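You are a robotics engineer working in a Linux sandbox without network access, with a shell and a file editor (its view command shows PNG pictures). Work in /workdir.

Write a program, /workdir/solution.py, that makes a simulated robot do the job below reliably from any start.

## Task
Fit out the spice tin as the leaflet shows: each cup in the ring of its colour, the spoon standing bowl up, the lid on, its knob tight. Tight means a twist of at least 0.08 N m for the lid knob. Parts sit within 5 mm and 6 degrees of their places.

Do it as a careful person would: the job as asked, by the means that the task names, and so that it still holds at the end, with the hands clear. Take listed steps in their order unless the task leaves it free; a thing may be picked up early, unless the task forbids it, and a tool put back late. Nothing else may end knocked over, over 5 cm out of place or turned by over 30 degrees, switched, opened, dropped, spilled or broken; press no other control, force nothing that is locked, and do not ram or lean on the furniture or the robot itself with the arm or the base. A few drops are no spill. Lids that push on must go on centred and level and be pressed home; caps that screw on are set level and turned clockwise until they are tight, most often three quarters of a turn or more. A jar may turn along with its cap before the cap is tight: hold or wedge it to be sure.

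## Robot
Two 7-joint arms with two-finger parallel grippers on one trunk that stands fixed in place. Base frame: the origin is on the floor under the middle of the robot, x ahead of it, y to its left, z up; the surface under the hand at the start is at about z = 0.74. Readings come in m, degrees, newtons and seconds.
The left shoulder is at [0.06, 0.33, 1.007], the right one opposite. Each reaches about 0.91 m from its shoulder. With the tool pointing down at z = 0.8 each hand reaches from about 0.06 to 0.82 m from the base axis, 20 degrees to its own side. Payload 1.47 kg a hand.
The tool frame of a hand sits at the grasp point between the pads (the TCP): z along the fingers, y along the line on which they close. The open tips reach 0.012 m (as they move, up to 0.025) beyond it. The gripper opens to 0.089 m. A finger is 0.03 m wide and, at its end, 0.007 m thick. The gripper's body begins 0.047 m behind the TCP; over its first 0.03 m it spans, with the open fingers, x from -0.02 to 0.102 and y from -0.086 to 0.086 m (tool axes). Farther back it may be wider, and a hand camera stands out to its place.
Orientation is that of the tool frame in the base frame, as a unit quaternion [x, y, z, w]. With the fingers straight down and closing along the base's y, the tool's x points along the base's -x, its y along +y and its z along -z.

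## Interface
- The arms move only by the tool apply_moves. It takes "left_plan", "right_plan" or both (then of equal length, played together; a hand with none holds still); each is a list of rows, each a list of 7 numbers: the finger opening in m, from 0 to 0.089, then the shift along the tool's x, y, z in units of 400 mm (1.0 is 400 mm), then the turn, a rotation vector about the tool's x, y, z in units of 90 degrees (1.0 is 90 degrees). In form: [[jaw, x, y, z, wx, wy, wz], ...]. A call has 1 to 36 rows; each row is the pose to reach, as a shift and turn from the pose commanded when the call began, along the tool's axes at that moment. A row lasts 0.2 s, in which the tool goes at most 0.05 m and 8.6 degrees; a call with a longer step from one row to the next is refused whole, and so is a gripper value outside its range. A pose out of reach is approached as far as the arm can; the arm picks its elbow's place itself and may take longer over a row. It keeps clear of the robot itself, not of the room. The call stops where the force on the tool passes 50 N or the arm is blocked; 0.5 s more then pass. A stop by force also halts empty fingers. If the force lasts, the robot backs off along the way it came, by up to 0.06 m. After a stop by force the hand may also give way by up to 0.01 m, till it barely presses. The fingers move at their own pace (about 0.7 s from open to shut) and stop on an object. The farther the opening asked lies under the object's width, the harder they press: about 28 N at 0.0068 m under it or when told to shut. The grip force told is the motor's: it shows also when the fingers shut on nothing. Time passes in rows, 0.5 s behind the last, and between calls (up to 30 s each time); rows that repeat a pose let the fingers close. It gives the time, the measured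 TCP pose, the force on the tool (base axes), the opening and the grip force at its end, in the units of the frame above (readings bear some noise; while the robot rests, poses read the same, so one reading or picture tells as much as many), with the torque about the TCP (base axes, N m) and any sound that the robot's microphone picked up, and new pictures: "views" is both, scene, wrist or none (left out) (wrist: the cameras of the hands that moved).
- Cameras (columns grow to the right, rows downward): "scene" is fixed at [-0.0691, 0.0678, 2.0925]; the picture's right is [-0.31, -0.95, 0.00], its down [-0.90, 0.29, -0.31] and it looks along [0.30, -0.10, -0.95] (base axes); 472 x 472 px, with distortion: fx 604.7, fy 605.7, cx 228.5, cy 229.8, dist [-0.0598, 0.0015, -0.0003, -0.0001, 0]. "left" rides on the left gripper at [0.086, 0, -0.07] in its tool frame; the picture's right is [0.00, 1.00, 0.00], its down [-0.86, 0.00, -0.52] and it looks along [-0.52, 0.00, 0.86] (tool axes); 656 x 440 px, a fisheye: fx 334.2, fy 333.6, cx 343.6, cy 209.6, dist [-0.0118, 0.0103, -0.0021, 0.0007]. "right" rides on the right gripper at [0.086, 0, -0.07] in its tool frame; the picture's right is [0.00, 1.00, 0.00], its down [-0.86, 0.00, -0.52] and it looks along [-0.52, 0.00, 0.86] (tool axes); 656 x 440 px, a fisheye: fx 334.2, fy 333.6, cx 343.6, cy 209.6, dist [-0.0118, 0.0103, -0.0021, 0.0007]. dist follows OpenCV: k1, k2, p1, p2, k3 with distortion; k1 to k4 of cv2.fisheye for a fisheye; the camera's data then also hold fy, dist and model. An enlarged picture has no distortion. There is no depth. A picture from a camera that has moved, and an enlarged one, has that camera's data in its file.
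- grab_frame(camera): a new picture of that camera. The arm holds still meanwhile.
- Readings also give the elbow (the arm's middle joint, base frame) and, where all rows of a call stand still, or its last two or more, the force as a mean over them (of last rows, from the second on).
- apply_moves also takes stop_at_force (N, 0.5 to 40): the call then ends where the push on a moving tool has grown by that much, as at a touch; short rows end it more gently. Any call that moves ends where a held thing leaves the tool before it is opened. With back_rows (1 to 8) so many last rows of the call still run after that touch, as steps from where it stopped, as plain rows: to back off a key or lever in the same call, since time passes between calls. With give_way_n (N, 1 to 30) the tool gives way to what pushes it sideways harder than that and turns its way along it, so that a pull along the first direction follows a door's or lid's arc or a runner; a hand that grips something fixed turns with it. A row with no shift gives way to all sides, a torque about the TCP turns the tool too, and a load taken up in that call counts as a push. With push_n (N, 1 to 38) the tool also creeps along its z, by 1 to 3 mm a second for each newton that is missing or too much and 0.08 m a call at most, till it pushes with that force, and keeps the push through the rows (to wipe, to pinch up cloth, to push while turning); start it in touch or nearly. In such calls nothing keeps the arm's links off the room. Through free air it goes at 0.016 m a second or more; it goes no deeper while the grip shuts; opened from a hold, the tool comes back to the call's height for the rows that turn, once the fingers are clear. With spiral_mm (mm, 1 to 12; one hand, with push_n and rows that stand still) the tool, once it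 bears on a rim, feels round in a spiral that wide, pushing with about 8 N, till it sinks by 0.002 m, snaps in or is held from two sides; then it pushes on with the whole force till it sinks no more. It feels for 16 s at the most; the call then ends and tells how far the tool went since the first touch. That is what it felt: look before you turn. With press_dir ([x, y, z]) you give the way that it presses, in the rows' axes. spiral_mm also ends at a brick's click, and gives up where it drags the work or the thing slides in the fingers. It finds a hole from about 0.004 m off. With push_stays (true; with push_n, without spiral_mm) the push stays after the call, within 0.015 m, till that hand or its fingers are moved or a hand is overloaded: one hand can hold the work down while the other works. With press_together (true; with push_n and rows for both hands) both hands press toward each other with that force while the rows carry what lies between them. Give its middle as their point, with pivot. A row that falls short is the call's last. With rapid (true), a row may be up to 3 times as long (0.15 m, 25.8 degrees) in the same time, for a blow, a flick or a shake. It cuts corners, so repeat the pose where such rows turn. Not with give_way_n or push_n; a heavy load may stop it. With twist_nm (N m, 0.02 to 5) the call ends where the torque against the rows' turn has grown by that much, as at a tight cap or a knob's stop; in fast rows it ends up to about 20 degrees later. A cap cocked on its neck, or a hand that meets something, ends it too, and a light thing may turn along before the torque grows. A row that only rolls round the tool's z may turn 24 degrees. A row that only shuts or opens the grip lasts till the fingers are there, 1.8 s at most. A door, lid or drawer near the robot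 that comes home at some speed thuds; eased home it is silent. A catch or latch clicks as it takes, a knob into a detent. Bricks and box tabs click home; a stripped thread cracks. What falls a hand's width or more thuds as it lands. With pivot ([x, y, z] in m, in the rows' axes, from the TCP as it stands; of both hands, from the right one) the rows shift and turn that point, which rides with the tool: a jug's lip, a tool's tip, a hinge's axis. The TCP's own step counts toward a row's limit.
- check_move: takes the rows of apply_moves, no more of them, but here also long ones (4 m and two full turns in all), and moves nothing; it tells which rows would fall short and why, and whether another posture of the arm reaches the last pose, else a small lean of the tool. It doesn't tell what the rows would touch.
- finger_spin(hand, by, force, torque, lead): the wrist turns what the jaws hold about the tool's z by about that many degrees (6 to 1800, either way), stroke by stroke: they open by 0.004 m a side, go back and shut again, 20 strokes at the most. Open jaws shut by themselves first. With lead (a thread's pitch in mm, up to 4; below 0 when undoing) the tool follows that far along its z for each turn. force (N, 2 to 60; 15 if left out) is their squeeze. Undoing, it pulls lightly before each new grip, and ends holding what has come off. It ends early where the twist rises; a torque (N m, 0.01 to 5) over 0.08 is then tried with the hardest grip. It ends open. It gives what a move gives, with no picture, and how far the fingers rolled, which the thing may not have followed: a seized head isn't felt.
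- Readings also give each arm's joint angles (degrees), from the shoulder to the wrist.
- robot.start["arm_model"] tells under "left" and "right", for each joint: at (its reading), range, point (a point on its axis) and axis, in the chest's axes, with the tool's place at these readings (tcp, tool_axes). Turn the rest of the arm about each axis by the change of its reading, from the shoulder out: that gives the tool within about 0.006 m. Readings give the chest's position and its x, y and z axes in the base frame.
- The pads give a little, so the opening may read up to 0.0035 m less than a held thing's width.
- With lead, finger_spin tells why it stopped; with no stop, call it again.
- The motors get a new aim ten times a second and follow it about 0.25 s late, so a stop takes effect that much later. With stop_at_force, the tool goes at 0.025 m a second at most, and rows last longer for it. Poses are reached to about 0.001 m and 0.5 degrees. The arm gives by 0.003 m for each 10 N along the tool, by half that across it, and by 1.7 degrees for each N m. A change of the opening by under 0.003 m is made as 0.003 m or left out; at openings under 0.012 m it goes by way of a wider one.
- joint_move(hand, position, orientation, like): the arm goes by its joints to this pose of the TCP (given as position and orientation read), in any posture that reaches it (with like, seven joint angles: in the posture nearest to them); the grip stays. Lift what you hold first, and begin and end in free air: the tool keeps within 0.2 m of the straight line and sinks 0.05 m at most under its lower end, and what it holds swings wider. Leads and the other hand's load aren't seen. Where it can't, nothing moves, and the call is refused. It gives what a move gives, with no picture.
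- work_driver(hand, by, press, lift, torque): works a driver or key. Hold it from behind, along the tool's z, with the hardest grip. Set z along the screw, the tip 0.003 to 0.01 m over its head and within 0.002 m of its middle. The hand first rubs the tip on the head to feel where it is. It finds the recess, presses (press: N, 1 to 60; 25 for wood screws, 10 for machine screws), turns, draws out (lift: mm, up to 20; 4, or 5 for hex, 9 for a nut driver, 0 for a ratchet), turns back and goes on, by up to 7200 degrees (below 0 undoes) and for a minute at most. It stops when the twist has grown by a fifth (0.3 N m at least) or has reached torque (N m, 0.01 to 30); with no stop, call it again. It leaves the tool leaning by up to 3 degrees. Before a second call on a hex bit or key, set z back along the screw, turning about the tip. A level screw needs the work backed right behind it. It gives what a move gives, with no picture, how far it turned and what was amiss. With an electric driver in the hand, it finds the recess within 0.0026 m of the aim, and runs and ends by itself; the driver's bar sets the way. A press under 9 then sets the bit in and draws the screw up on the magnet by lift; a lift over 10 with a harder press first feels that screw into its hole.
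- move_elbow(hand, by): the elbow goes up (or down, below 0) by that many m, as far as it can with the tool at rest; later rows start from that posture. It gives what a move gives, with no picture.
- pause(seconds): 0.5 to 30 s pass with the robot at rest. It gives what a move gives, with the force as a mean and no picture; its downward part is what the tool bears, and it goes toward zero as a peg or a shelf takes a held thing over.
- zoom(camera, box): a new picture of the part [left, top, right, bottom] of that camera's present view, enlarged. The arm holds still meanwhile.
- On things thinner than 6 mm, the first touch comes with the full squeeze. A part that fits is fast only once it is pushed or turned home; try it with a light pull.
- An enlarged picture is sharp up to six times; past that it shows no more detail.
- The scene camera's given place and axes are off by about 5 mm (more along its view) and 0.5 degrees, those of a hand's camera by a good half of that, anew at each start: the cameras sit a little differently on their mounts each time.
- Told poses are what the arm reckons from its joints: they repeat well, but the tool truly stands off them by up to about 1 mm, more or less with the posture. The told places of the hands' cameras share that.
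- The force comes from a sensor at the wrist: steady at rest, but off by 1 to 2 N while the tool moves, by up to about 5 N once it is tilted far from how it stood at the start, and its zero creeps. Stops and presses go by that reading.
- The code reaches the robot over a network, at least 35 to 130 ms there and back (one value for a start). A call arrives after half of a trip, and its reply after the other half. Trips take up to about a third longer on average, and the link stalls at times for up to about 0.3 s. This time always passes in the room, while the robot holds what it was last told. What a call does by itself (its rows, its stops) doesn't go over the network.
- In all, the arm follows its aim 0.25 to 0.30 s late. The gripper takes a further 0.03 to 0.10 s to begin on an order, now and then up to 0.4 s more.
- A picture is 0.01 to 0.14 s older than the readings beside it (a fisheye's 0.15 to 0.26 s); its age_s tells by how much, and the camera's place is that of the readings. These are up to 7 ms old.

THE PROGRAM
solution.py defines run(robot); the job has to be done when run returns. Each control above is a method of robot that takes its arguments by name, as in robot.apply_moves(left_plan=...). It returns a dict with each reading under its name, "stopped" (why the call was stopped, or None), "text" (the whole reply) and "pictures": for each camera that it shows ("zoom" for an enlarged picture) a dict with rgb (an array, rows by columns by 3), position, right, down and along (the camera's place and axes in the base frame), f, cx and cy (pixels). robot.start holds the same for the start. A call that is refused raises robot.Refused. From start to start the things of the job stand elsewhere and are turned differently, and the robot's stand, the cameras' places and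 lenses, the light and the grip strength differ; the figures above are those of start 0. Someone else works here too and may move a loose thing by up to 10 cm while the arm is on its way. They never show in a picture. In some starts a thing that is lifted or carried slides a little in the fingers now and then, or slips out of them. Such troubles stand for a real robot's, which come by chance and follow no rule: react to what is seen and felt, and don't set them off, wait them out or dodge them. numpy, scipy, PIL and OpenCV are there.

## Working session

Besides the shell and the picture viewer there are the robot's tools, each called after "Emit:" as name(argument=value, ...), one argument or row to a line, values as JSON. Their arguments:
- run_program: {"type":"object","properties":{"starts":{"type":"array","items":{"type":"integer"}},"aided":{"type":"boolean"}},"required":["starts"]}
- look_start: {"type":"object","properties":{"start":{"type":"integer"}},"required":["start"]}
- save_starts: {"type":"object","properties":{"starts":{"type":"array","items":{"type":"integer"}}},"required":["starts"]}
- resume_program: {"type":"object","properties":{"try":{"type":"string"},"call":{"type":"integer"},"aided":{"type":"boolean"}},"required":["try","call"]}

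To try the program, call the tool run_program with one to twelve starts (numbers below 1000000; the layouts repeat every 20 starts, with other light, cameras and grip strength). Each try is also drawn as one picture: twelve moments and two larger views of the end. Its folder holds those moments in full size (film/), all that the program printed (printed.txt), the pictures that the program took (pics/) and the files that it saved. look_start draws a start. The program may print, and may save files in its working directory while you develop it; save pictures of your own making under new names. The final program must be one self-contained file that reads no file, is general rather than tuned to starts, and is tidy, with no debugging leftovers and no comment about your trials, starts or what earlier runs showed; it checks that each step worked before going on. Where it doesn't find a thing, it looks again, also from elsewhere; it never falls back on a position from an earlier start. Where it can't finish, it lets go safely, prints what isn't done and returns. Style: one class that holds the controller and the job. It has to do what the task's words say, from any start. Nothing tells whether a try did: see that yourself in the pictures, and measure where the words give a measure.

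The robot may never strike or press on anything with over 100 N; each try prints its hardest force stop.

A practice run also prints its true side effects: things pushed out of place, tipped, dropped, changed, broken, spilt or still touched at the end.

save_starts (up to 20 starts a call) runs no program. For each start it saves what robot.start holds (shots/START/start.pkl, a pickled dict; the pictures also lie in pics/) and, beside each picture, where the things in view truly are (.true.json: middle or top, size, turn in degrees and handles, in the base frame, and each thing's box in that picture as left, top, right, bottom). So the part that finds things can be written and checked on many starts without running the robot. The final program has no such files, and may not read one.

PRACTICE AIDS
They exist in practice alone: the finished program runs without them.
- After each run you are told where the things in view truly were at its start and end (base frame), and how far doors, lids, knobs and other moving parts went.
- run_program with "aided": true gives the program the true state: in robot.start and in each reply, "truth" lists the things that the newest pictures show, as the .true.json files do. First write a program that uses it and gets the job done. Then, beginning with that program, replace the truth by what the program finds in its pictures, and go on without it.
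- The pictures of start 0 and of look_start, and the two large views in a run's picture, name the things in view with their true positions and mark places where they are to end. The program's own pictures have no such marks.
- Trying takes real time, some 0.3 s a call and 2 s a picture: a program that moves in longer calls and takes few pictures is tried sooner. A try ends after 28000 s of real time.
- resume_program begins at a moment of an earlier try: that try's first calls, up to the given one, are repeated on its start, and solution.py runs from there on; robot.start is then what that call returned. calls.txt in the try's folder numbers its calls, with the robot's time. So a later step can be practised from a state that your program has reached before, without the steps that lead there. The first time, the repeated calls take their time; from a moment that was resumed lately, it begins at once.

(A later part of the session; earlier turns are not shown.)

View /workdir/runs/016_start107/film.png

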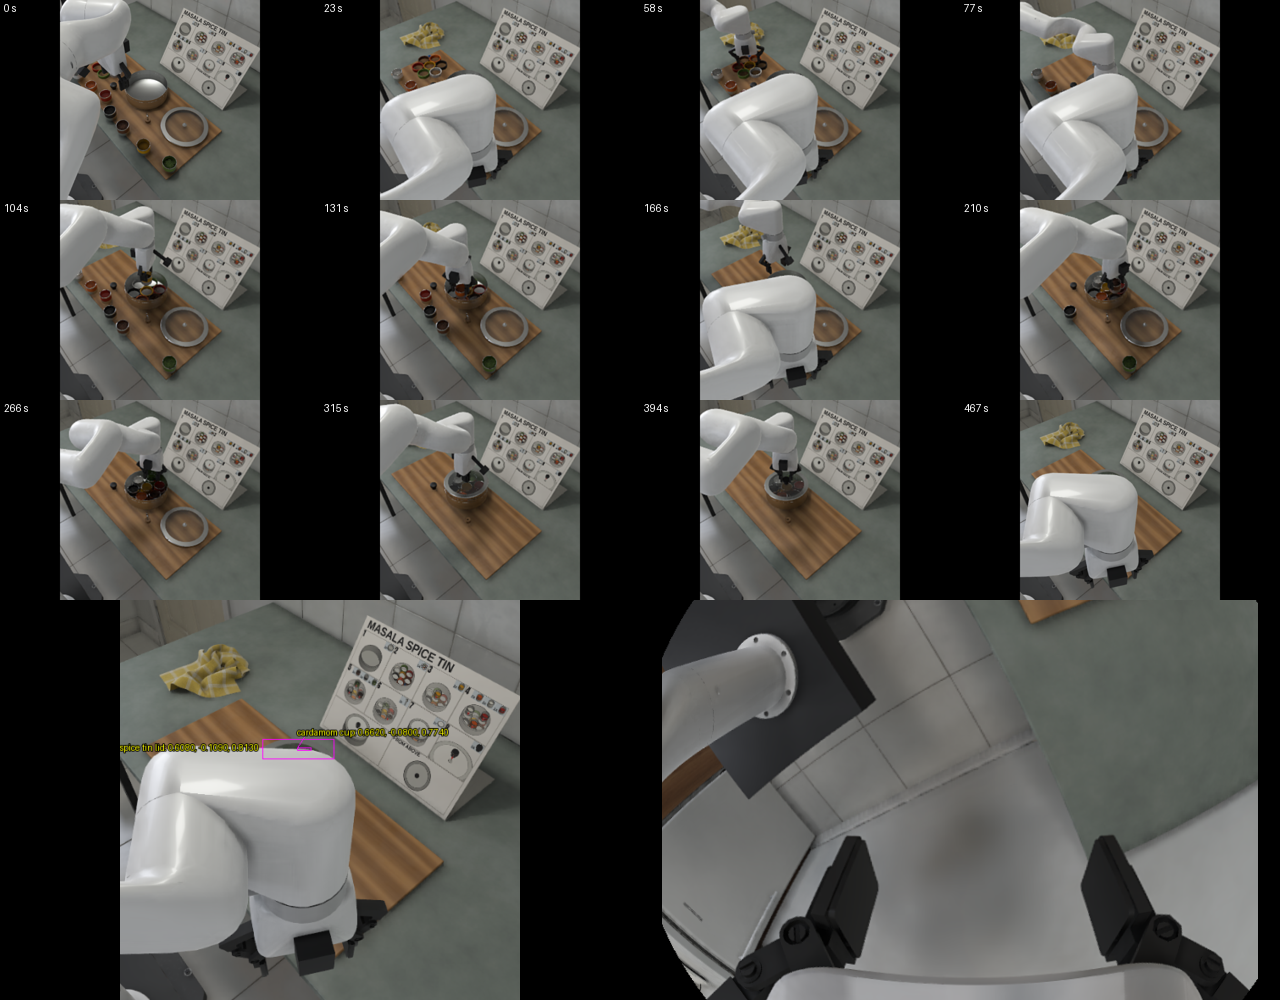

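```bash
cd /workdir && wc -l src/*.py && cat src/a_head.py src/b_parts.py
```

```text
   84 src/a_head.py
   65 src/b_parts.py
  143 src/c_vision.py
  171 src/d_fit.py
  112 src/e_motion.py
  138 src/f_hands.py
  351 src/g_job.py
 1064 total
"""Fit out the spice tin: frame, seven cups, spoon, lid and knob, in the leaflet's order."""
from functools import partial
from types import SimpleNamespace

import cv2
import numpy as np
from scipy.ndimage import gaussian_filter1d, maximum_filter
from scipy.optimize import least_squares, linear_sum_assignment
from scipy.spatial.transform import Rotation

UP = np.array([0.0, 0.0, 1.0])
LEVEL = np.eye(3)
TOOL_DOWN = np.diag([-1.0, 1.0, -1.0])

# The robot.
SIDE = {"left": 1, "right": -1}
SHOULDER = np.array([0.06, 0.33, 1.007])
PARKING = np.array([0.3, 0.52, 1.04])
SURVEY = np.array([[0.46, 0.3, 1.04], [0.46, 0.04, 1.04], [0.33, -0.06, 1.04], [0.33, 0.13, 1.04], [0.33, 0.3, 1.04]])
CAMERA_PLACE = np.array([0.086, 0.0, -0.0693])
CAMERA_AXES = np.array([[0.0, -0.856, -0.517], [1.0, 0.0, 0.0], [0.0, -0.517, 0.856]])
OPEN = 0.089
# Straight edges of a finger as the hand camera sees them, in mm from the middle of the pad's plane
# at the fingertip: from, to, outward direction, number of points.
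FINGER_EDGES = [((-14.5, 0.15, -33.0), (-14.5, 0.15, -5.0), (0, -1, 0), 14),
                ((11.0, 0.0, -1.71), (-11.0, 0.0, -1.78), (0, 0, 1), 12),
                ((15.0, 3.0, -1.53), (15.0, 5.5, -1.48), (0, 0, 1), 5),
                ((16.0, 7.02, -4.0), (16.0, 7.06, -15.0), (0, 1, 0), 7),
                ((8.0, 13.84, -11.0), (8.0, 14.09, -33.0), (0, 1, 0), 12)]


def turn(axis, degrees):
    return Rotation.from_rotvec(np.radians(degrees) * np.asarray(axis, float)).as_matrix()


def heading(degrees):
    return np.array([np.cos(np.radians(degrees)), np.sin(np.radians(degrees)), 0.0])


def bearing(vector):
    return np.degrees(np.arctan2(vector[1], vector[0]))


def wrap(degrees):
    return (degrees + 180.0) % 360.0 - 180.0


def apart(a, b):
    """Distance seen from above."""
    return np.linalg.norm(np.asarray(a)[..., :2] - np.asarray(b)[..., :2], axis=-1)


def unit(vectors):
    return vectors / (np.linalg.norm(vectors, axis=-1, keepdims=True) + 1e-12)


def lean_of(axis):
    """The shortest turn from upright to an axis, as a rotation vector."""
    return unit(np.cross(UP, axis)) * np.arccos(np.clip(axis[2], -1, 1))


def angle_between(a, b):
    return np.degrees(Rotation.from_matrix(a.T @ b).magnitude())


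def tilt_of(rotation):
    return np.degrees(np.arccos(min(abs(rotation[2, 2]), 1.0)))


def tool_pose(yaw, lean=(0.0, 0.0, 0.0)):
    return Rotation.from_rotvec(lean).as_matrix() @ turn(UP, yaw) @ TOOL_DOWN


def yaw_and_lean(rotation):
    lean = lean_of(-rotation[:, 2])
    return bearing(Rotation.from_rotvec(-lean).apply(rotation[:, 1])) - 90.0, lean


def tip_reach(gap):
    """How far the fingertips stand beyond the TCP at an opening."""
    return np.interp(gap, [0.0, 0.015, 0.03, 0.05, 0.065, 0.078, 0.089],
                     [0.0243, 0.025, 0.025, 0.0228, 0.020, 0.0163, 0.0123])


EDGE, BRIGHT_LINE, BRIGHTENING = range(3)
# What a fit may change, of the shifts along x, y, z and the turns about them.
SLIDES, RISES, TIPS, TURNS, ANY = [0, 1], [0, 1, 2], [0, 1, 2, 3, 4], [0, 1, 5], [0, 1, 2, 3, 4, 5]


def circle(radius, height, count, facing=0, centre=(0.0, 0.0), kind=EDGE):
    """Outline rows [point, tangent, facing, kind]: a circle on a top (0), an outer (1) or an inner wall (-1)."""
    angle = np.arange(count) * 2 * np.pi / count
    out = np.c_[np.cos(angle), np.sin(angle), np.zeros(count)]
    face = facing * out if facing else np.tile(UP, (count, 1))
    return np.c_[radius * out + [*centre, height], np.cross(UP, out), face, np.full(count, kind)]


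def part(radius, height, circles, walls=(), sure=0.4):
    """A part's bulk, circles and upright round walls (radius, bottom, top), and the match that proves it seen."""
    return SimpleNamespace(radius=radius, height=height, rows=np.vstack(circles), walls=walls, sure=sure)


def grip(tips, opening, width, squeeze):
    """How high over its foot a part is pinched, and the finger openings before, as read and as asked."""
    return SimpleNamespace(tips=tips, opening=opening, width=width, squeeze=squeeze)


def thing_at(name, shape, position, rotation=LEVEL):
    return SimpleNamespace(name=name, part=shape, position=np.array(position, float), rotation=rotation)


# The parts. The frame's own axes are those of the base when it lies as the leaflet draws it.
BOARD, BOARD_HALF = 0.749, np.array([0.155, 0.36])
RINGS = {"yellow": np.zeros(3), "orange": 0.06 * heading(210), "white": 0.06 * heading(90),
         "red": 0.06 * heading(330), "brown": 0.06 * heading(270), "black": 0.06 * heading(150),
         "green": 0.06 * heading(30)}
SOCKET = 0.076 * heading(240)
TIN = part(0.0957, 0.062, [circle(0.0951, 0.0615, 90, kind=BRIGHT_LINE), circle(0.0953, 0.061, 90)], sure=0.3)
LID = part(0.099, 0.016, [circle(0.079, 0.014, 72), circle(0.0975, 0.013, 72)])
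FRAME = part(0.09, 0.016, [circle(radius, 0.016, 24, centre=ring[:2]) for ring in RINGS.values()
                           for radius in (0.0268, 0.0304)] + [circle(0.0086, 0.016, 16, centre=SOCKET[:2])], sure=0.3)
CUP = part(0.025, 0.044, [circle(0.0242, 0.044, 48, kind=BRIGHT_LINE), circle(0.0248, 0.039, 24, 1),
                          circle(0.0248, 0.018, 48, 1), circle(0.0245, 0.001, 24, 1)], [(0.0248, 0.019, 0.038)])
KNOB = part(0.016, 0.028, [circle(0.0157, 0.025, 40), circle(0.0157, 0.013, 32, 1)], [(0.016, 0.014, 0.024)], 0.25)
BOWL = np.array([np.r_[-0.0015, 0.0087 * c, 0.047 + 0.0087 * s, 0, -s, c, 0, 0, 0, EDGE]
                 for c, s, _ in map(heading, range(-60, 241, 10))])
SPOON = part(0.012, 0.056, [BOWL], [(0.003, 0.017, 0.038)], 0.15)
HOLDER = part(0.012, 0.014, [circle(0.012, 0.014, 36), circle(0.0038, 0.014, 16), circle(0.012, 0.0, 24, 1)],
              [(0.012, 0.001, 0.014)], 0.25)
SOCKET_TOP = part(0.0086, 0.016, [circle(0.0086, 0.016, 32), circle(0.005, 0.016, 24)], sure=0.3)
GRIPS = {"frame": grip(0.0055, 0.088, 0.076, 0.066), "spoon": grip(0.041, 0.025, 0.004, 0.0),
         "lid": grip(0.017, 0.025, 0.0056, 0.0), "knob": grip(0.016, 0.05, 0.032, 0.02),
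         **{colour: grip(0.03, 0.07, 0.0495, 0.04) for colour in RINGS}}
# Heights over the board at which the parts' feet end.
IN_TIN, LID_SEAT, KNOB_START, KNOB_SEAT = 0.003, 0.05, 0.07, 0.066
PITCH, STROKE = 0.001, 210
# Hues as log(red / green), log(green / blue) and log(brightest), in the order of RINGS.
RING_HUES = np.array([[0.27, 0.87, 5.2], [0.58, 0.49, 5.15], [0.04, 0.06, 5.3], [0.84, 0.25, 5.0],
                      [0.37, 0.27, 4.6], [0.15, 0.12, 4.2], [-0.08, 0.56, 4.8]])
BAND_HUES = np.array([[0.35, 1.75, 4.8], [0.77, 0.96, 4.65], [0.15, 0.13, 4.75], [1.06, 0.49, 4.5],
                      [0.47, 0.47, 4.15], [0.25, 0.27, 3.65], [-0.15, 0.78, 4.35]])
HUE_SPREAD = np.array([0.1, 0.15, 0.3])
TABLE_GRID = np.stack(np.meshgrid(np.arange(0.15, 0.8, 0.001), np.arange(-0.65, 0.6, 0.001), indexing="ij"), -1)


class Trouble(Exception):
    """A step has gone wrong and has to be begun anew."""
```

```bash
cd /workdir && cat src/c_vision.py src/d_fit.py
```

```text
class SpiceTinJob:
    """Sees with the two hand cameras, moves the two arms and does the job."""

    def __init__(self, robot):
        self.robot = robot
        self.state = dict(robot.start)
        self.jaw = {hand: OPEN for hand in SIDE}
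        self.things, self.placed, self.held = {}, [], None
        self.calibrated = set()
        self.mount = {hand: (CAMERA_PLACE, CAMERA_AXES) for hand in SIDE}

    # ------------------------------------------------------------------ pictures

    def pose(self, hand):
        return (np.array(self.state[hand + "_position"]),
                Rotation.from_quat(self.state[hand + "_orientation"]).as_matrix())

    def gap(self, hand):
        return self.state[hand + "_finger_gap"]

    def make_view(self, hand, picture):
        """A picture with its lens, its edges and the place of the hand that took it."""
        image = np.sqrt(picture["rgb"].astype(np.float32) + 6.0) * 16.0
        view = SimpleNamespace(
            hand=hand, rgb=picture["rgb"].astype(np.float32), image=image, gap=self.gap(hand), tool=self.pose(hand),
            focal=np.array([picture["f"], picture.get("fy", picture["f"])]),
            centre=np.array([picture["cx"], picture["cy"]]), dist=picture.get("dist"),
            fisheye=picture.get("model") == "fisheye")
        view.scale = max(1.0, 0.6 * picture["f"] / self.robot.start["pictures"][hand]["f"]) ** 0.5
        view.edges = self.edge_field(image, view.scale)
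        self.place_camera(view)
        return view

    def place_camera(self, view):
        """Puts the view's camera on its mount and blanks out the gripper."""
        place, axes = self.mount[view.hand]
        position, rotation = view.tool
        view.position, view.axes = position + rotation @ place, rotation @ axes
        view.clear = np.full(view.rgb.shape[:2], 255, np.uint8)
        inner, tip = view.gap / 2, tip_reach(view.gap)
        blocks = [[(x, side * y, tip + z) for x in (-half, half) for y, z in profile]
                  for side in (-1, 1) for half, profile in (
                      (0.0165, [(inner - 0.001, 0.0), (inner + 0.008, 0.0), (inner + 0.008, -0.04),
                                (inner - 0.001, -0.04)]),
                      (0.009, [(inner, -0.007), (inner + 0.0155, -0.007), (inner + 0.0155, -0.04), (inner, -0.04)]),
                      (0.018, [(inner, -0.036), (inner + 0.018, -0.036), (inner + 0.05, -0.055), (0.09, -0.085),
                               (0.02, -0.085)]))]
        blocks.append([(x, y, z) for x in (-0.024, 0.024) for y in np.linspace(-0.06, 0.06, 7)
                       for z in (-0.044, -0.07)])
        for block in blocks:
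            corners = self.project(view, position + np.array(block) @ rotation.T).clip(-3000, 3000)
            cv2.fillConvexPoly(view.clear, cv2.convexHull(corners.astype(np.int32)), 0)
        view.clear[cv2.blur(view.rgb.max(axis=2), (5, 5)) < 1.5] = 0
        view.clear = cv2.erode(view.clear, np.ones((5, 5)), borderValue=0)

    @staticmethod
    def edge_field(image, scale=1.0):
        """Per pixel the doubled angle of the colour edge as a vector, of length 1 where the edge is clear."""
        smooth = cv2.GaussianBlur(image, (0, 0), 0.8 * scale)
        gx, gy = (cv2.Sobel(smooth, -1, dx, 1 - dx) / 8 for dx in (1, 0))
        tensor = np.dstack([(gx * gx - gy * gy).sum(2), 2 * (gx * gy).sum(2), (gx * gx + gy * gy).sum(2)])
        tensor = cv2.GaussianBlur(tensor, (0, 0), 0.7 * scale)
        return tensor[..., :2] / (tensor[..., 2:] + 25.0 / scale ** 2)

    @staticmethod
    def project(view, points, camera=None):
        position, axes = camera or (view.position, view.axes)
        local = (points - position) @ axes
        radius = np.hypot(local[..., 0], local[..., 1]) + 1e-12
        if view.fisheye:
            angle = np.arctan2(radius, local[..., 2])
            spread = angle * np.polyval([*view.dist[::-1], 1.0], angle * angle) / radius
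        else:
            spread = 1.0 / np.maximum(local[..., 2], 1e-4)
        return local[..., :2] * spread[..., None] * view.focal + view.centre

    @staticmethod
    def sample(image, pixels):
        flat = pixels.reshape(-1, pixels.shape[-2], 2).astype(np.float32)
        return cv2.remap(image, flat, None, cv2.INTER_LINEAR).reshape(*pixels.shape[:-1], *image.shape[2:])

    def image_normals(self, view, points, tangents, camera=None):
        pixels = self.project(view, points, camera)
        along = unit(self.project(view, points + 1e-4 * tangents, camera) - pixels)
        return pixels, along[:, ::-1] * [1, -1]

    def snap_to_edges(self, view, pixels, normals, reach, kinds):
        """Moves each pixel along its normal onto the best edge within reach; gives it a weight."""
        steps = np.arange(-reach - 3, reach + 3.01, 0.5) * view.scale
        line = pixels[:, None] + steps[:, None] * normals[:, None]
        across = normals[:, None, ::-1] * [1, -1] * view.scale
        profile = sum(self.sample(view.image, line + k * across) for k in (-1, 0, 1)) / 3
        slope = 2 * gaussian_filter1d(profile, 1.6, axis=1, order=1)
        bend = 7 * gaussian_filter1d(profile.mean(2), 2.0, axis=1, order=2)
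        strength = np.choose(np.reshape(kinds, (-1, 1)), [np.linalg.norm(slope, axis=2), -bend, slope.sum(2) / 1.7])
        merit = strength.clip(0) * (strength == maximum_filter(strength, (1, 3)))
        merit *= np.exp(-0.5 * (steps / view.scale / reach) ** 2) * (abs(steps) <= reach * view.scale)
        rows, best = np.arange(len(pixels)), merit.argmax(1).clip(1, len(steps) - 2)
        before, peak, after = (strength[rows, best + k] for k in (-1, 0, 1))
        shift = steps[best] + 0.25 * view.scale * (before - after) / np.minimum(before - 2 * peak + after, -1e-6)
        weight = np.minimum(peak / 8.0, 1.0) * (merit[rows, best] > 0)
        return pixels + (shift * (weight > 0))[:, None] * normals, weight

    def calibrate(self, views):
        """Finds how a hand's camera sits on its mount from the outline of the open fingers."""
        rows = [np.r_[(np.add(a, np.subtract(b, a) * t) / 1000 + [0, views[0].gap / 2, tip_reach(OPEN)]) * mirror,
                      np.subtract(b, a) * mirror / 1000, out * mirror]
                for mirror in np.array([[1, 1, 1], [1, -1, 1]]) for a, b, out, count in FINGER_EDGES
                for t in np.linspace(0, 1, count)]
        points, tangents, outward = np.split(np.array(rows), 3, axis=1)

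        def camera(x):
            return CAMERA_PLACE + x[3:], Rotation.from_rotvec(x[:3]).as_matrix() @ CAMERA_AXES

        def outline(x):
            pixels, normals = self.image_normals(views[0], points, unit(tangents), camera(x))
            out = self.project(views[0], points + 1e-4 * outward, camera(x)) - pixels
            return pixels, normals * np.sign((normals * out).sum(1))[:, None]

        x = np.zeros(6)
        normals = outline(x)[1]
        grey = cv2.GaussianBlur(np.mean([view.image.mean(2) for view in views], axis=0), (0, 0), 1.0)
        shifts = np.mgrid[-12:13, -12:13, -12:13].reshape(3, -1).T / 1000
        pixels = self.project(views[0], points - shifts[:, None], camera(x))
        contrast = self.sample(grey, pixels + 2.5 * normals) - self.sample(grey, pixels - 2.5 * normals)
        x[3:] = shifts[np.clip(contrast, -30, 30).mean(1).argmax()]
        for reach in (4, 2, 1.5):
            pixels, normals = outline(x)
            found, weight = map(np.array, zip(*[self.snap_to_edges(view, pixels, normals, reach, BRIGHTENING)
                                                for view in views]))

            def misfit(x):
                off = ((self.project(views[0], points, camera(x)) - found) * normals).sum(2) * weight
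                return np.r_[off.ravel() / len(views) ** 0.5, x[:3] / 0.01, x[3:] / 0.008]

            fit = least_squares(misfit, x, loss="soft_l1", f_scale=0.3, x_scale=1e-3)
            x = fit.x
        off = abs(((self.project(views[0], points, camera(x)) - found) * normals).sum(2))
        self.mount[views[0].hand] = camera(x)
        for view in views:
            self.place_camera(view)
        return np.mean((off < 0.7) & (weight > 0.5))

    # ------------------------------------------------------------------ finding parts

    def hidden(self, view, points, shown):
        """Which points the gripper, the tin or a cup hides from a view."""
        hidden = self.sample(view.clear, self.project(view, points)) < 255
        rays = (view.position - points) / np.maximum(view.position[2] - points[:, 2:], 1e-3)
        for name, thing in self.things.items():
            if name == shown or (thing.part is not CUP and thing.part is not TIN):
                continue
            low, high = (points + rays * np.maximum(thing.position[2] + z - points[:, 2:], 0)
                         for z in (0.0, thing.part.height))
            way = (high - low)[:, :2]
            share = np.clip(((thing.position - low)[:, :2] * way).sum(1) / ((way * way).sum(1) + 1e-12), 0, 1)
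            behind = apart(low + share[:, None] * (high - low), thing.position) < thing.part.radius + 0.001
            if thing.part is TIN:
                behind &= np.maximum(apart(low, thing.position), apart(high, thing.position)) > TIN.radius - 0.002
            hidden |= behind & (points[:, 2] < thing.position[2] + thing.part.height - 0.003)
        return hidden

    def outline(self, view, thing):
        """The points of a thing's outline that a view shows, with their tangents and kinds."""
        eye = (view.position - thing.position) @ thing.rotation
        rows = thing.part.rows
        facing = (unit(eye - rows[:, :3]) * rows[:, 6:9]).sum(1)
        rows = [rows[(facing > 0.2) | (facing == 0)]]
        for radius, bottom, top in thing.part.walls:
            if np.hypot(*eye[:2]) > 2 * radius:
                for side in (-1, 1):
                    out = heading(bearing(eye) + side * np.degrees(np.arccos(radius / np.hypot(*eye[:2]))))
                    rows += [np.r_[radius * out + z * UP, UP, out, EDGE][None] for z in np.arange(bottom, top, 0.003)]
        rows = np.vstack(rows)
        points, tangents = thing.position + rows[:, :3] @ thing.rotation.T, rows[:, 3:6] @ thing.rotation.T
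        seen = ~self.hidden(view, points, thing.name) if len(rows) else []
        return points[seen], tangents[seen], rows[seen, 9].astype(int)

    def fit(self, guess, views, free=SLIDES, reaches=(4, 2.5, 1.5, 1.5)):
        """Shifts and turns a thing till its outline lies on the views' edges; scores the match from 0 to 1."""
        thing = SimpleNamespace(**vars(guess))
        for reach in reaches:
            pivot = thing.position + thing.rotation[:, 2] * thing.part.height * 0.8
            slopes, offs, weights = [], [], []
            for view in views:
                points, tangents, kinds = self.outline(view, thing)
                if len(points) > 5:
                    pixels, normals = self.image_normals(view, points, tangents)
                    found, weight = self.snap_to_edges(view, pixels, normals, reach, kinds)
                    moves = [np.tile(axis, (len(points), 1)) for axis in LEVEL]
                    moves += [np.cross(axis, points - pivot) for axis in LEVEL]
                    moved = self.project(view, points + 1e-5 * np.array(moves)[free])
                    slopes.append(((moved - pixels) * normals).sum(2).T / 1e-5 / view.scale)
                    offs.append(((found - pixels) * normals).sum(1) / view.scale)
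                    weights.append(weight)
            if not slopes:
                break
            slopes, offs, weights = map(np.concatenate, (slopes, offs, weights))
            stiffness, step = np.diag(np.array([4e4] * 3 + [30.0] * 3)[free]), np.zeros(6)
            for spread in np.geomspace(reach, max(0.4, reach / 5), 6):
                trust = weights / (1 + ((offs - slopes @ step[free]) / spread) ** 2) ** 2
                step[free] = np.linalg.solve(slopes.T * trust @ slopes + stiffness, slopes.T * trust @ offs)
            change = Rotation.from_rotvec(step[3:]).as_matrix()
            thing.position, thing.rotation = pivot + step[:3] + change @ (thing.position - pivot), change @ thing.rotation
        thing.score, thing.seen = self.match(thing, views)
        return thing

    def match(self, thing, views):
        """The share of a thing's shown outline that lies on edges, and how many outlines' worth is shown."""
        hits, shown = 0.0, 0
        for view in views:
            points, tangents, kinds = self.outline(view, thing)
            if len(points) > 5:
                pixels, normals = self.image_normals(view, points, tangents)
                found, weight = self.snap_to_edges(view, pixels, normals, 2.0, kinds)
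                doubled = np.c_[normals[:, 0] ** 2 - normals[:, 1] ** 2, 2 * normals.prod(axis=1)]
                along = (unit(self.sample(view.edges, pixels)) * doubled).sum(1) > 0.75
                near = np.linalg.norm(found - pixels, axis=1) < view.scale
                hits, shown = hits + (np.minimum(2 * weight, 1) * near * along).sum(), shown + len(points)
        return hits / (shown + 10), shown / len(thing.part.rows)

    def ring_map(self, views, radii, height, grid):
        """For each cell of a grid, how well the views show circles of these radii round it at this height."""
        cell = grid[1, 0, 0] - grid[0, 0, 0]
        size = int(max(radii) / cell) + 3
        dy, dx = np.meshgrid(*[np.arange(-size, size + 1.0)] * 2)
        ring = sum(np.exp(-0.5 * (np.hypot(dx, dy) - radius / cell) ** 2 / 0.5) for radius in radii)
        ring, angle = ring / ring.sum(), 2 * np.arctan2(dx, dy)
        edges, seen = 0.0, 0.0
        for view in views:
            points = np.dstack([grid, np.full(grid.shape[:2], height)])
            pixels = self.project(view, points)
            clear = (self.sample(view.clear, pixels) == 255) * np.clip(
                1.4 - apart(points, view.position) / (view.position[2] - height), 0, 1).astype(np.float32)
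            edges = edges + self.edge_field(self.sample(view.image, pixels)) * clear[..., None]
            seen = seen + clear
        hits = sum(cv2.filter2D(edges[..., k], -1, ring * wave(angle), borderType=cv2.BORDER_CONSTANT)
                   for k, wave in enumerate((np.cos, np.sin)))
        return hits / (cv2.filter2D(seen, -1, ring, borderType=cv2.BORDER_CONSTANT) + 0.4)

    @staticmethod
    def peaks(scores, count, spacing=9):
        cells = np.argwhere((scores == maximum_filter(scores, spacing)) & (scores > 0.05))
        return [tuple(cell) for cell in cells[np.argsort(-scores[tuple(cells.T)])[:count]]]

    def hue(self, thing, rows, views):
        """The colour of a thing's surface at these points, or NaN where no view shows them."""
        points, facing = thing.position + rows[:, :3] @ thing.rotation.T, rows[:, 6:9] @ thing.rotation.T
        colours = []
        for view in views:
            seen = ~self.hidden(view, points, thing.name) & ((unit(view.position - points) * facing).sum(1) > 0.25)
            if seen.sum() > 5:
                colours.append(np.median(self.sample(view.rgb, self.project(view, points[seen])), axis=0))
        red, green, blue = np.log(np.median(colours, axis=0) + 8) if colours else [np.nan] * 3
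        return np.array([red - green, green - blue, max(red, green, blue)])

    def band_misfits(self, cup, views):
        """How far a cup's band lies from each of the seven colours."""
        hue = self.hue(cup, np.vstack([circle(0.0248, z, 36, 1) for z in (0.024, 0.028, 0.032)]), views)
        return np.nan_to_num(np.linalg.norm((hue - BAND_HUES) / HUE_SPREAD, axis=1), nan=6.0)

    def vacant(self, scores, radius):
        """Blanks a map of the table where known things leave no room for one of this radius."""
        for thing in self.things.values():
            scores[apart(TABLE_GRID, thing.position[:2]) < 0.9 * thing.part.radius + 0.8 * radius] = 0
        return scores

    def candidates(self, name, shape, views, radii, height, count):
        scores = self.vacant(self.ring_map(views, radii, BOARD + height, TABLE_GRID), shape.radius)
        return [thing_at(name, shape, [*TABLE_GRID[cell], BOARD]) for cell in self.peaks(scores, count)]

    def fit_cup(self, guess, views):
        """Fits a cup that stands upright or leans, as one does that stands on the board's edge."""
        cup = self.fit(guess, views, TIPS, (6, 4, 2.5, 1.5, 1.5))
        rim = guess.position + CUP.height * guess.rotation[:, 2]
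        for direction in (0, 90, 180, 270) if cup.score < 0.62 else ():
            leaning = turn(heading(direction), 18)
            other = thing_at(guess.name, CUP, rim - 0.004 * UP - CUP.height * leaning[:, 2], leaning)
            cup = max(cup, self.fit(other, views, TIPS, (6, 4, 2.5, 1.5, 1.5)), key=lambda thing: thing.score)
        return cup

    def find_cups(self, views, colours):
        cups = []
        fits = [self.fit_cup(guess, views) for guess in self.candidates("cup", CUP, views, [0.0242], 0.043, len(colours) + 3)]
        for cup in sorted(fits, key=lambda thing: -thing.score):
            if cup.score > 0.45 and all(apart(cup.position, other.position) > 0.035 for other in cups):
                cups.append(cup)
        if cups:
            columns = [list(RINGS).index(colour) for colour in colours]
            misfits = np.array([self.band_misfits(cup, views)[columns] for cup in cups])
            for row, column in zip(*linear_sum_assignment(misfits ** 2)):
                if misfits[row, column] < 5.5:
                    cups[row].name = colours[column]
                    self.things[colours[column]] = cups[row]

    def find_frame(self, views):
        """Finds the seven rings, then by their colours which way round the frame lies."""
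        rings = self.ring_map(views, [0.0268, 0.0304], BOARD + FRAME.height, TABLE_GRID)
        guesses = []
        for yaw in range(0, 60, 3):
            shifts = np.round(np.array(list(RINGS.values())) @ turn(UP, yaw).T * 1000).astype(int)
            scores = self.vacant(sum(np.roll(rings, -shift[:2], (0, 1)) for shift in shifts), 0.08)
            cell = np.unravel_index(scores.argmax(), scores.shape)
            guesses.append((scores[cell], yaw, cell))
        _, yaw, cell = max(guesses)
        frame = self.fit(thing_at("frame", FRAME, [*TABLE_GRID[cell], BOARD], turn(UP, yaw)), views, TURNS)

        def misfit(turned):
            hues = [self.hue(turned, circle(0.0286, 0.016, 24, centre=ring[:2]), views) for ring in RINGS.values()]
            return np.nansum(((hues - RING_HUES) / HUE_SPREAD) ** 2)

        return self.fit(min((thing_at("frame", FRAME, frame.position, turn(UP, 60 * k) @ frame.rotation)
                             for k in range(6)), key=misfit), views, TURNS)
```

```bash
cd /workdir && cat src/e_motion.py src/f_hands.py
```

```text
    # ------------------------------------------------------------------ motion

    def call(self, control, **arguments):
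        reply = getattr(self.robot, control)(**arguments)
        self.state.update(reply)
        if self.held:
            position, rotation = self.pose(self.held.hand)
            thing = self.things[self.held.name]
            thing.position, thing.rotation = position + rotation @ self.held.offset, rotation @ self.held.rotation
        return reply

    def picture(self, hand, around=None, radius=0.03):
        """A new view from a hand, enlarged round a point if one is given."""
        if around is None:
            return self.make_view(hand, self.robot.grab_frame(camera=hand)["pictures"][hand])
        whole = self.make_view(hand, self.robot.start["pictures"][hand])
        half = max(55.0, whole.focal[0] * radius / np.linalg.norm(around - whole.position))
        middle = self.project(whole, around).clip(half, np.array(whole.rgb.shape[1::-1]) - half - 1)
        box = [int(edge) for edge in (*(middle - half), *(middle + half))]
        return self.make_view(hand, self.robot.zoom(camera=hand, box=box)["pictures"]["zoom"])

    @staticmethod
    def easy_yaw(hand, position):
        """The yaw at which the wrist stands in the middle of its range."""
        return bearing(position - SHOULDER * [1, SIDE[hand], 1]) + 180.0 * SIDE[hand]

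    def path(self, hand, position, rotation, step):
        """Poses on the straight way to a goal, the wrist turning the way that its range allows."""
        here, now = self.pose(hand)
        (yaw0, lean0), (yaw1, lean1) = yaw_and_lean(now), yaw_and_lean(rotation)
        near0 = self.easy_yaw(hand, here) + SIDE[hand] * self.state[hand + "_joint angles"][6]
        near1 = self.easy_yaw(hand, position)
        yaw0, yaw1 = near0 + wrap(yaw0 - near0), near1 + wrap(yaw1 - near1)
        if abs(wrap(yaw1 - yaw0)) < 15:
            yaw1 = yaw0 + wrap(yaw1 - yaw0)
        angle = abs(yaw1 - yaw0) + np.degrees(np.linalg.norm(lean1 - lean0))
        count = int(np.ceil(max(np.linalg.norm(position - here) / step, angle / 8.0, 1)))
        strides = [0.25, 0.5, 0.75] + [1.0] * (count - 3) + [0.75, 0.5, 0.25] if step > 0.02 and count > 2 else [1.0] * count
        return [(here + t * (position - here), tool_pose(yaw0 + t * (yaw1 - yaw0), lean0 + t * (lean1 - lean0)))
                for t in np.cumsum(strides) / sum(strides)]

    def rows(self, hand, poses):
        here, now = self.pose(hand)
        return [[self.jaw[hand], *((position - here) @ now / 0.4).tolist(),
                 *(Rotation.from_matrix(now.T @ rotation).as_rotvec(degrees=True) / 90).tolist()]
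                for position, rotation in poses]

    def go(self, hand, position, rotation=None, jaw=None, step=0.045, rest=1, **options):
        """Moves straight to a pose; False if the move was stopped on the way."""
        position = np.array(position, float)
        rotation = self.pose(hand)[1] if rotation is None else rotation
        if jaw is not None:
            self.jaw[hand] = float(min(jaw, OPEN))
        poses = self.path(hand, position, rotation, step)
        while poses:
            count = 20 if len(poses) > 22 else len(poses)
            part, poses = poses[:count], poses[count:]
            rows = self.rows(hand, part + [part[-1]] * (0 if poses else rest))
            if self.call("apply_moves", **{hand + "_plan": rows}, **options)["stopped"]:
                return False
            if poses:
                poses = self.path(hand, position, rotation, step)
        return True

    def reach(self, hand, position, rotation=None, jaw=None, slack=0.002, **options):
        """Moves straight to a pose and makes sure that the hand is there."""
        rotation = self.pose(hand)[1] if rotation is None else rotation
        for _ in range(2):
            if not self.go(hand, position, rotation, jaw, **options):
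                raise Trouble(f"the {hand} arm was stopped: {self.state['stopped']}")
            here, now = self.pose(hand)
            if np.linalg.norm(here - position) < slack and angle_between(now, rotation) < 1.0 + 300 * slack:
                return
        if np.linalg.norm(here - position) > 2 * slack or angle_between(now, rotation) > 3.0 + 300 * slack:
            raise Trouble(f"the {hand} arm fell short")

    def cruise(self, hand):
        """The height at which the hand and what it holds pass over everything on the board."""
        if not self.held or self.held.hand != hand:
            return BOARD + 0.11
        return BOARD + (0.092 if "lid" in self.placed else 0.075) + self.held.offset[2]

    def rise(self, hand, height, step=0.03):
        here = self.pose(hand)[0]
        if here[2] < height - 0.004:
            self.reach(hand, [*here[:2], height], slack=0.01, step=step, rest=0)

    def travel(self, hand, position, rotation, jaw=None, slack=0.002):
        """Goes to a pose over the tops of all things, with the other hand out of the way."""
        self.park("left" if hand == "right" else "right")
        step = 0.035 if self.held else 0.045
        if apart(self.pose(hand)[0], position) > 0.015 or angle_between(self.pose(hand)[1], rotation) > 10:
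            self.rise(hand, self.cruise(hand))
            if position[2] < self.cruise(hand) - 0.004:
                self.reach(hand, [*position[:2], self.cruise(hand)], rotation, jaw, 0.01, step=step, rest=0)
        self.reach(hand, position, rotation, jaw, slack, step=step, rest=2)

    def park(self, hand):
        place = PARKING * [1, SIDE[hand], 1]
        if np.linalg.norm(self.pose(hand)[0] - place) > 0.05:
            self.rise(hand, self.cruise(hand))
            self.reach(hand, place, tool_pose(self.easy_yaw(hand, place) - 100 * SIDE[hand]), OPEN, 0.02, rest=0)

    def fingers(self, hand, jaw):
        self.jaw[hand] = float(min(jaw, OPEN))
        self.call("apply_moves", **{hand + "_plan": [[self.jaw[hand]] + [0.0] * 6] * 3})

    def roll(self, hand, degrees, count, rest=0, **options):
        """Turns the tool about its own axis, clockwise as seen from above; False if that was stopped."""
        rows = [[self.jaw[hand], 0.0, 0.0, 0.0, 0.0, 0.0, degrees * k / count / 90] for k in range(1, count + 1)]
        return not self.call("apply_moves", **{hand + "_plan": rows + rows[-1:] * rest}, **options)["stopped"]

    # ------------------------------------------------------------------ taking and putting

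    def strain(self, hand, position, rotation):
        """What a pose costs in stretch, wrist turn and nearness to the robot or the leaflet."""
        stretch = apart(position, SHOULDER[:2] * [1, SIDE[hand]])
        wrist = abs(wrap(yaw_and_lean(rotation)[0] - self.easy_yaw(hand, position)))
        camera = position + rotation @ [0.102, 0.0, -0.06]
        return (15 * max(0.0, stretch - 0.55) + 200 * max(0.0, stretch - 0.7) + max(0.0, wrist - 110) / 20
                + max(0.0, wrist - 140) + 30 * max(0.0, camera[0] - self.things["tin"].position[0] - 0.1)
                + 20 * max(0.0, 0.19 - camera[0]))

    def crowding(self, name, position, rotation, gap):
        """What it costs that the gripper in this pose comes near to other things."""
        tip, half = tip_reach(gap), gap / 2
        points = [(x, side * (half + y), tip + z) for side in (-1, 1)
                  for wide, y, z in ((0.015, 0.007, 0.0), (0.008, 0.014, -0.008), (0.016, 0.016, -0.036),
                                     (0.018, 0.045, -0.052)) for x in (-wide, 0.0, wide)]
        points += [(x, y, -0.047) for x in (-0.02, 0.04, 0.1) for y in np.linspace(-0.086, 0.086, 7)]
        points = position + np.array(points) @ rotation.T
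        room = min(np.maximum(apart(points, thing.position) - thing.part.radius,
                              2 * (points[:, 2] - thing.position[2] - thing.part.height)).min()
                   for thing in self.things.values() if thing.name != name)
        return 150 * max(0.0, 0.018 - room) + 2000 * max(0.0, 0.002 - room)

    def grip_place(self, thing, rotation, aside=0.0):
        """The TCP's place for a grip, with the thing that far along the tool's x from the pads' middle."""
        hold = GRIPS[thing.name]
        return thing.position + hold.tips * thing.rotation[:, 2] - rotation @ [aside, 0.0, tip_reach(hold.width)]

    def choose(self, options):
        """The cheapest of the options (with cost, hand, position, rotation) that its arm can get to."""
        failed = []
        options = sorted(options, key=lambda option: option.cost)
        for option in options:
            if len(failed) > 14 or option.cost > options[0].cost + 25:
                break
            if any(option.hand == other.hand and angle_between(option.rotation, other.rotation) < 45
                   and option.rotation[:, 2] @ other.rotation[:, 2] > 0.995 for other in failed):
                continue
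            self.park("left" if option.hand == "right" else "right")
            way = self.path(option.hand, option.position - 0.06 * option.rotation[:, 2], option.rotation, 0.045)
            rows = self.rows(option.hand, way[2::3] + [way[-1], (option.position, option.rotation)])
            if "fall short" not in self.robot.check_move(**{option.hand + "_plan": rows})["text"]:
                return option
            failed.append(option)
        return options[0]

    def option(self, hand, thing, rotation, cost=0.0, aside=0.0, **more):
        position = self.grip_place(thing, rotation, aside)
        cost += self.strain(hand, position, rotation)
        cost += self.crowding(thing.name, position, rotation, GRIPS[thing.name].opening)
        return SimpleNamespace(cost=cost, hand=hand, position=position, rotation=rotation, aside=aside, **more)

    def take(self, name, way, look):
        """Grips a thing and lifts it, looking at it from above and again between the open fingers."""
        hand, hold = way.hand, GRIPS[name]
        back = -way.rotation[:, 2]
        above = way.position + back * (self.cruise(hand) - way.position[2]) / back[2]
        self.travel(hand, above, way.rotation, hold.opening, 0.004)
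        for _ in range(3):
            before = self.things[name]
            thing = self.things[name] = look(hand)
            rotation = way.rotation
            if thing.part is FRAME:
                rotation = thing.rotation @ way.frame.T @ rotation
            place = self.grip_place(thing, rotation, way.aside)
            if apart(place, self.pose(hand)[0]) < 0.0015 and abs(place[2] - self.pose(hand)[0][2]) < 0.003:
                break
            clear = place + back * (thing.part.height - hold.tips + 0.012)
            self.reach(hand, clear, rotation, step=0.02, rest=0)
            if not self.go(hand, place, rotation, step=0.005, rest=2, stop_at_force=4):
                raise Trouble("the fingers met something")
        else:
            raise Trouble("it doesn't stay in its place")
        self.fingers(hand, hold.squeeze)
        if abs(self.gap(hand) - hold.width) > (0.004 if hold.squeeze else 0.0025):
            raise Trouble(f"the fingers shut to {self.gap(hand)} m")
        position, rotation = self.pose(hand)
        offset = (thing.position - position) @ rotation
        offset[1] -= (thing.position + hold.tips * thing.rotation[:, 2] - position) @ rotation[:, 1]
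        self.held = SimpleNamespace(name=name, hand=hand, offset=offset, rotation=rotation.T @ thing.rotation,
                                    gap=self.gap(hand))
        self.reach(hand, position + 0.025 * UP, slack=0.004, step=0.008, rest=0)
        self.check_grip()

    def check_grip(self):
        if self.gap(self.held.hand) < self.held.gap - 0.002:
            raise Trouble("it has slipped out of the fingers")

    def note_in_hand(self, thing):
        position, rotation = self.pose(self.held.hand)
        self.held.offset, self.held.rotation = (thing.position - position) @ rotation, rotation.T @ thing.rotation
        self.things[thing.name] = thing

    def tool_for(self, foot, yaw):
        """The tool's pose, at about this yaw, that holds the thing in hand upright with its foot at a place."""
        rotation = tool_pose(yaw)
        rotation = Rotation.from_rotvec(-lean_of(rotation @ self.held.rotation[:, 2])).as_matrix() @ rotation
        return foot - rotation @ self.held.offset, rotation

    def lower(self, foot, yaw, clear, force=3.0):
        """Lowers the thing in hand onto a place till it touches; tells how far over that place it stopped."""
        hand = self.held.hand
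        position, rotation = self.tool_for(foot, yaw)
        self.reach(hand, position + clear * UP, rotation, slack=0.001, step=0.015)
        self.go(hand, position - 0.004 * UP, rotation, step=0.004, stop_at_force=force)
        self.check_grip()
        return self.pose(hand)[0][2] - position[2]

    def release(self, opening):
        hand, self.held = self.held.hand, None
        self.fingers(hand, opening)
        self.rise(hand, self.pose(hand)[0][2] + 0.025, step=0.01)

    def free_spot(self, name, near):
        """A bare place on the board, between the things that stand on it, where both arms get to."""
        others = [thing for thing in self.things.values() if thing.name != name]
        tin = self.things["tin"].position
        spots = np.dstack([TABLE_GRID[::5, ::5], np.full(TABLE_GRID[::5, ::5].shape[:2], BOARD)]).reshape(-1, 3)
        spots = spots[(abs(spots - self.board_middle)[:, :2] < BOARD_HALF - 0.045).all(1)]
        room = np.min([apart(spots, thing.position) - thing.part.radius for thing in others], axis=0)
        stretch = np.max([apart(spots, SHOULDER[:2] * [1, side]) for side in (-1, 1)], axis=0)
        cost = 20 * np.maximum(0.07 - room, 0) + 4 * np.maximum(stretch - 0.62, 0) + 0.3 * apart(spots, near)
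        return spots[(cost + 2 * np.maximum(0.33 - spots[:, 0], 0) + np.maximum(spots[:, 0] - tin[0], 0)).argmin()]

    def set_down(self):
        """Stands the thing in hand upright on a bare place of the board."""
        name, hand = self.held.name, self.held.hand
        foot = self.free_spot(name, self.things[name].position)
        poses = [(yaw, *self.tool_for(foot, yaw)) for yaw in range(0, 360, 15)]
        way = self.choose([SimpleNamespace(
            hand=hand, yaw=yaw, position=position, rotation=rotation,
            cost=self.strain(hand, position, rotation) + self.strain(hand, position - 0.25 * rotation[:, 2], rotation)
            + self.crowding(name, position, rotation, GRIPS[name].opening)) for yaw, position, rotation in poses])
        self.travel(hand, way.position + 0.06 * UP, way.rotation, slack=0.004)
        self.lower(foot, way.yaw, 0.015)
        self.release(GRIPS[name].opening)
```

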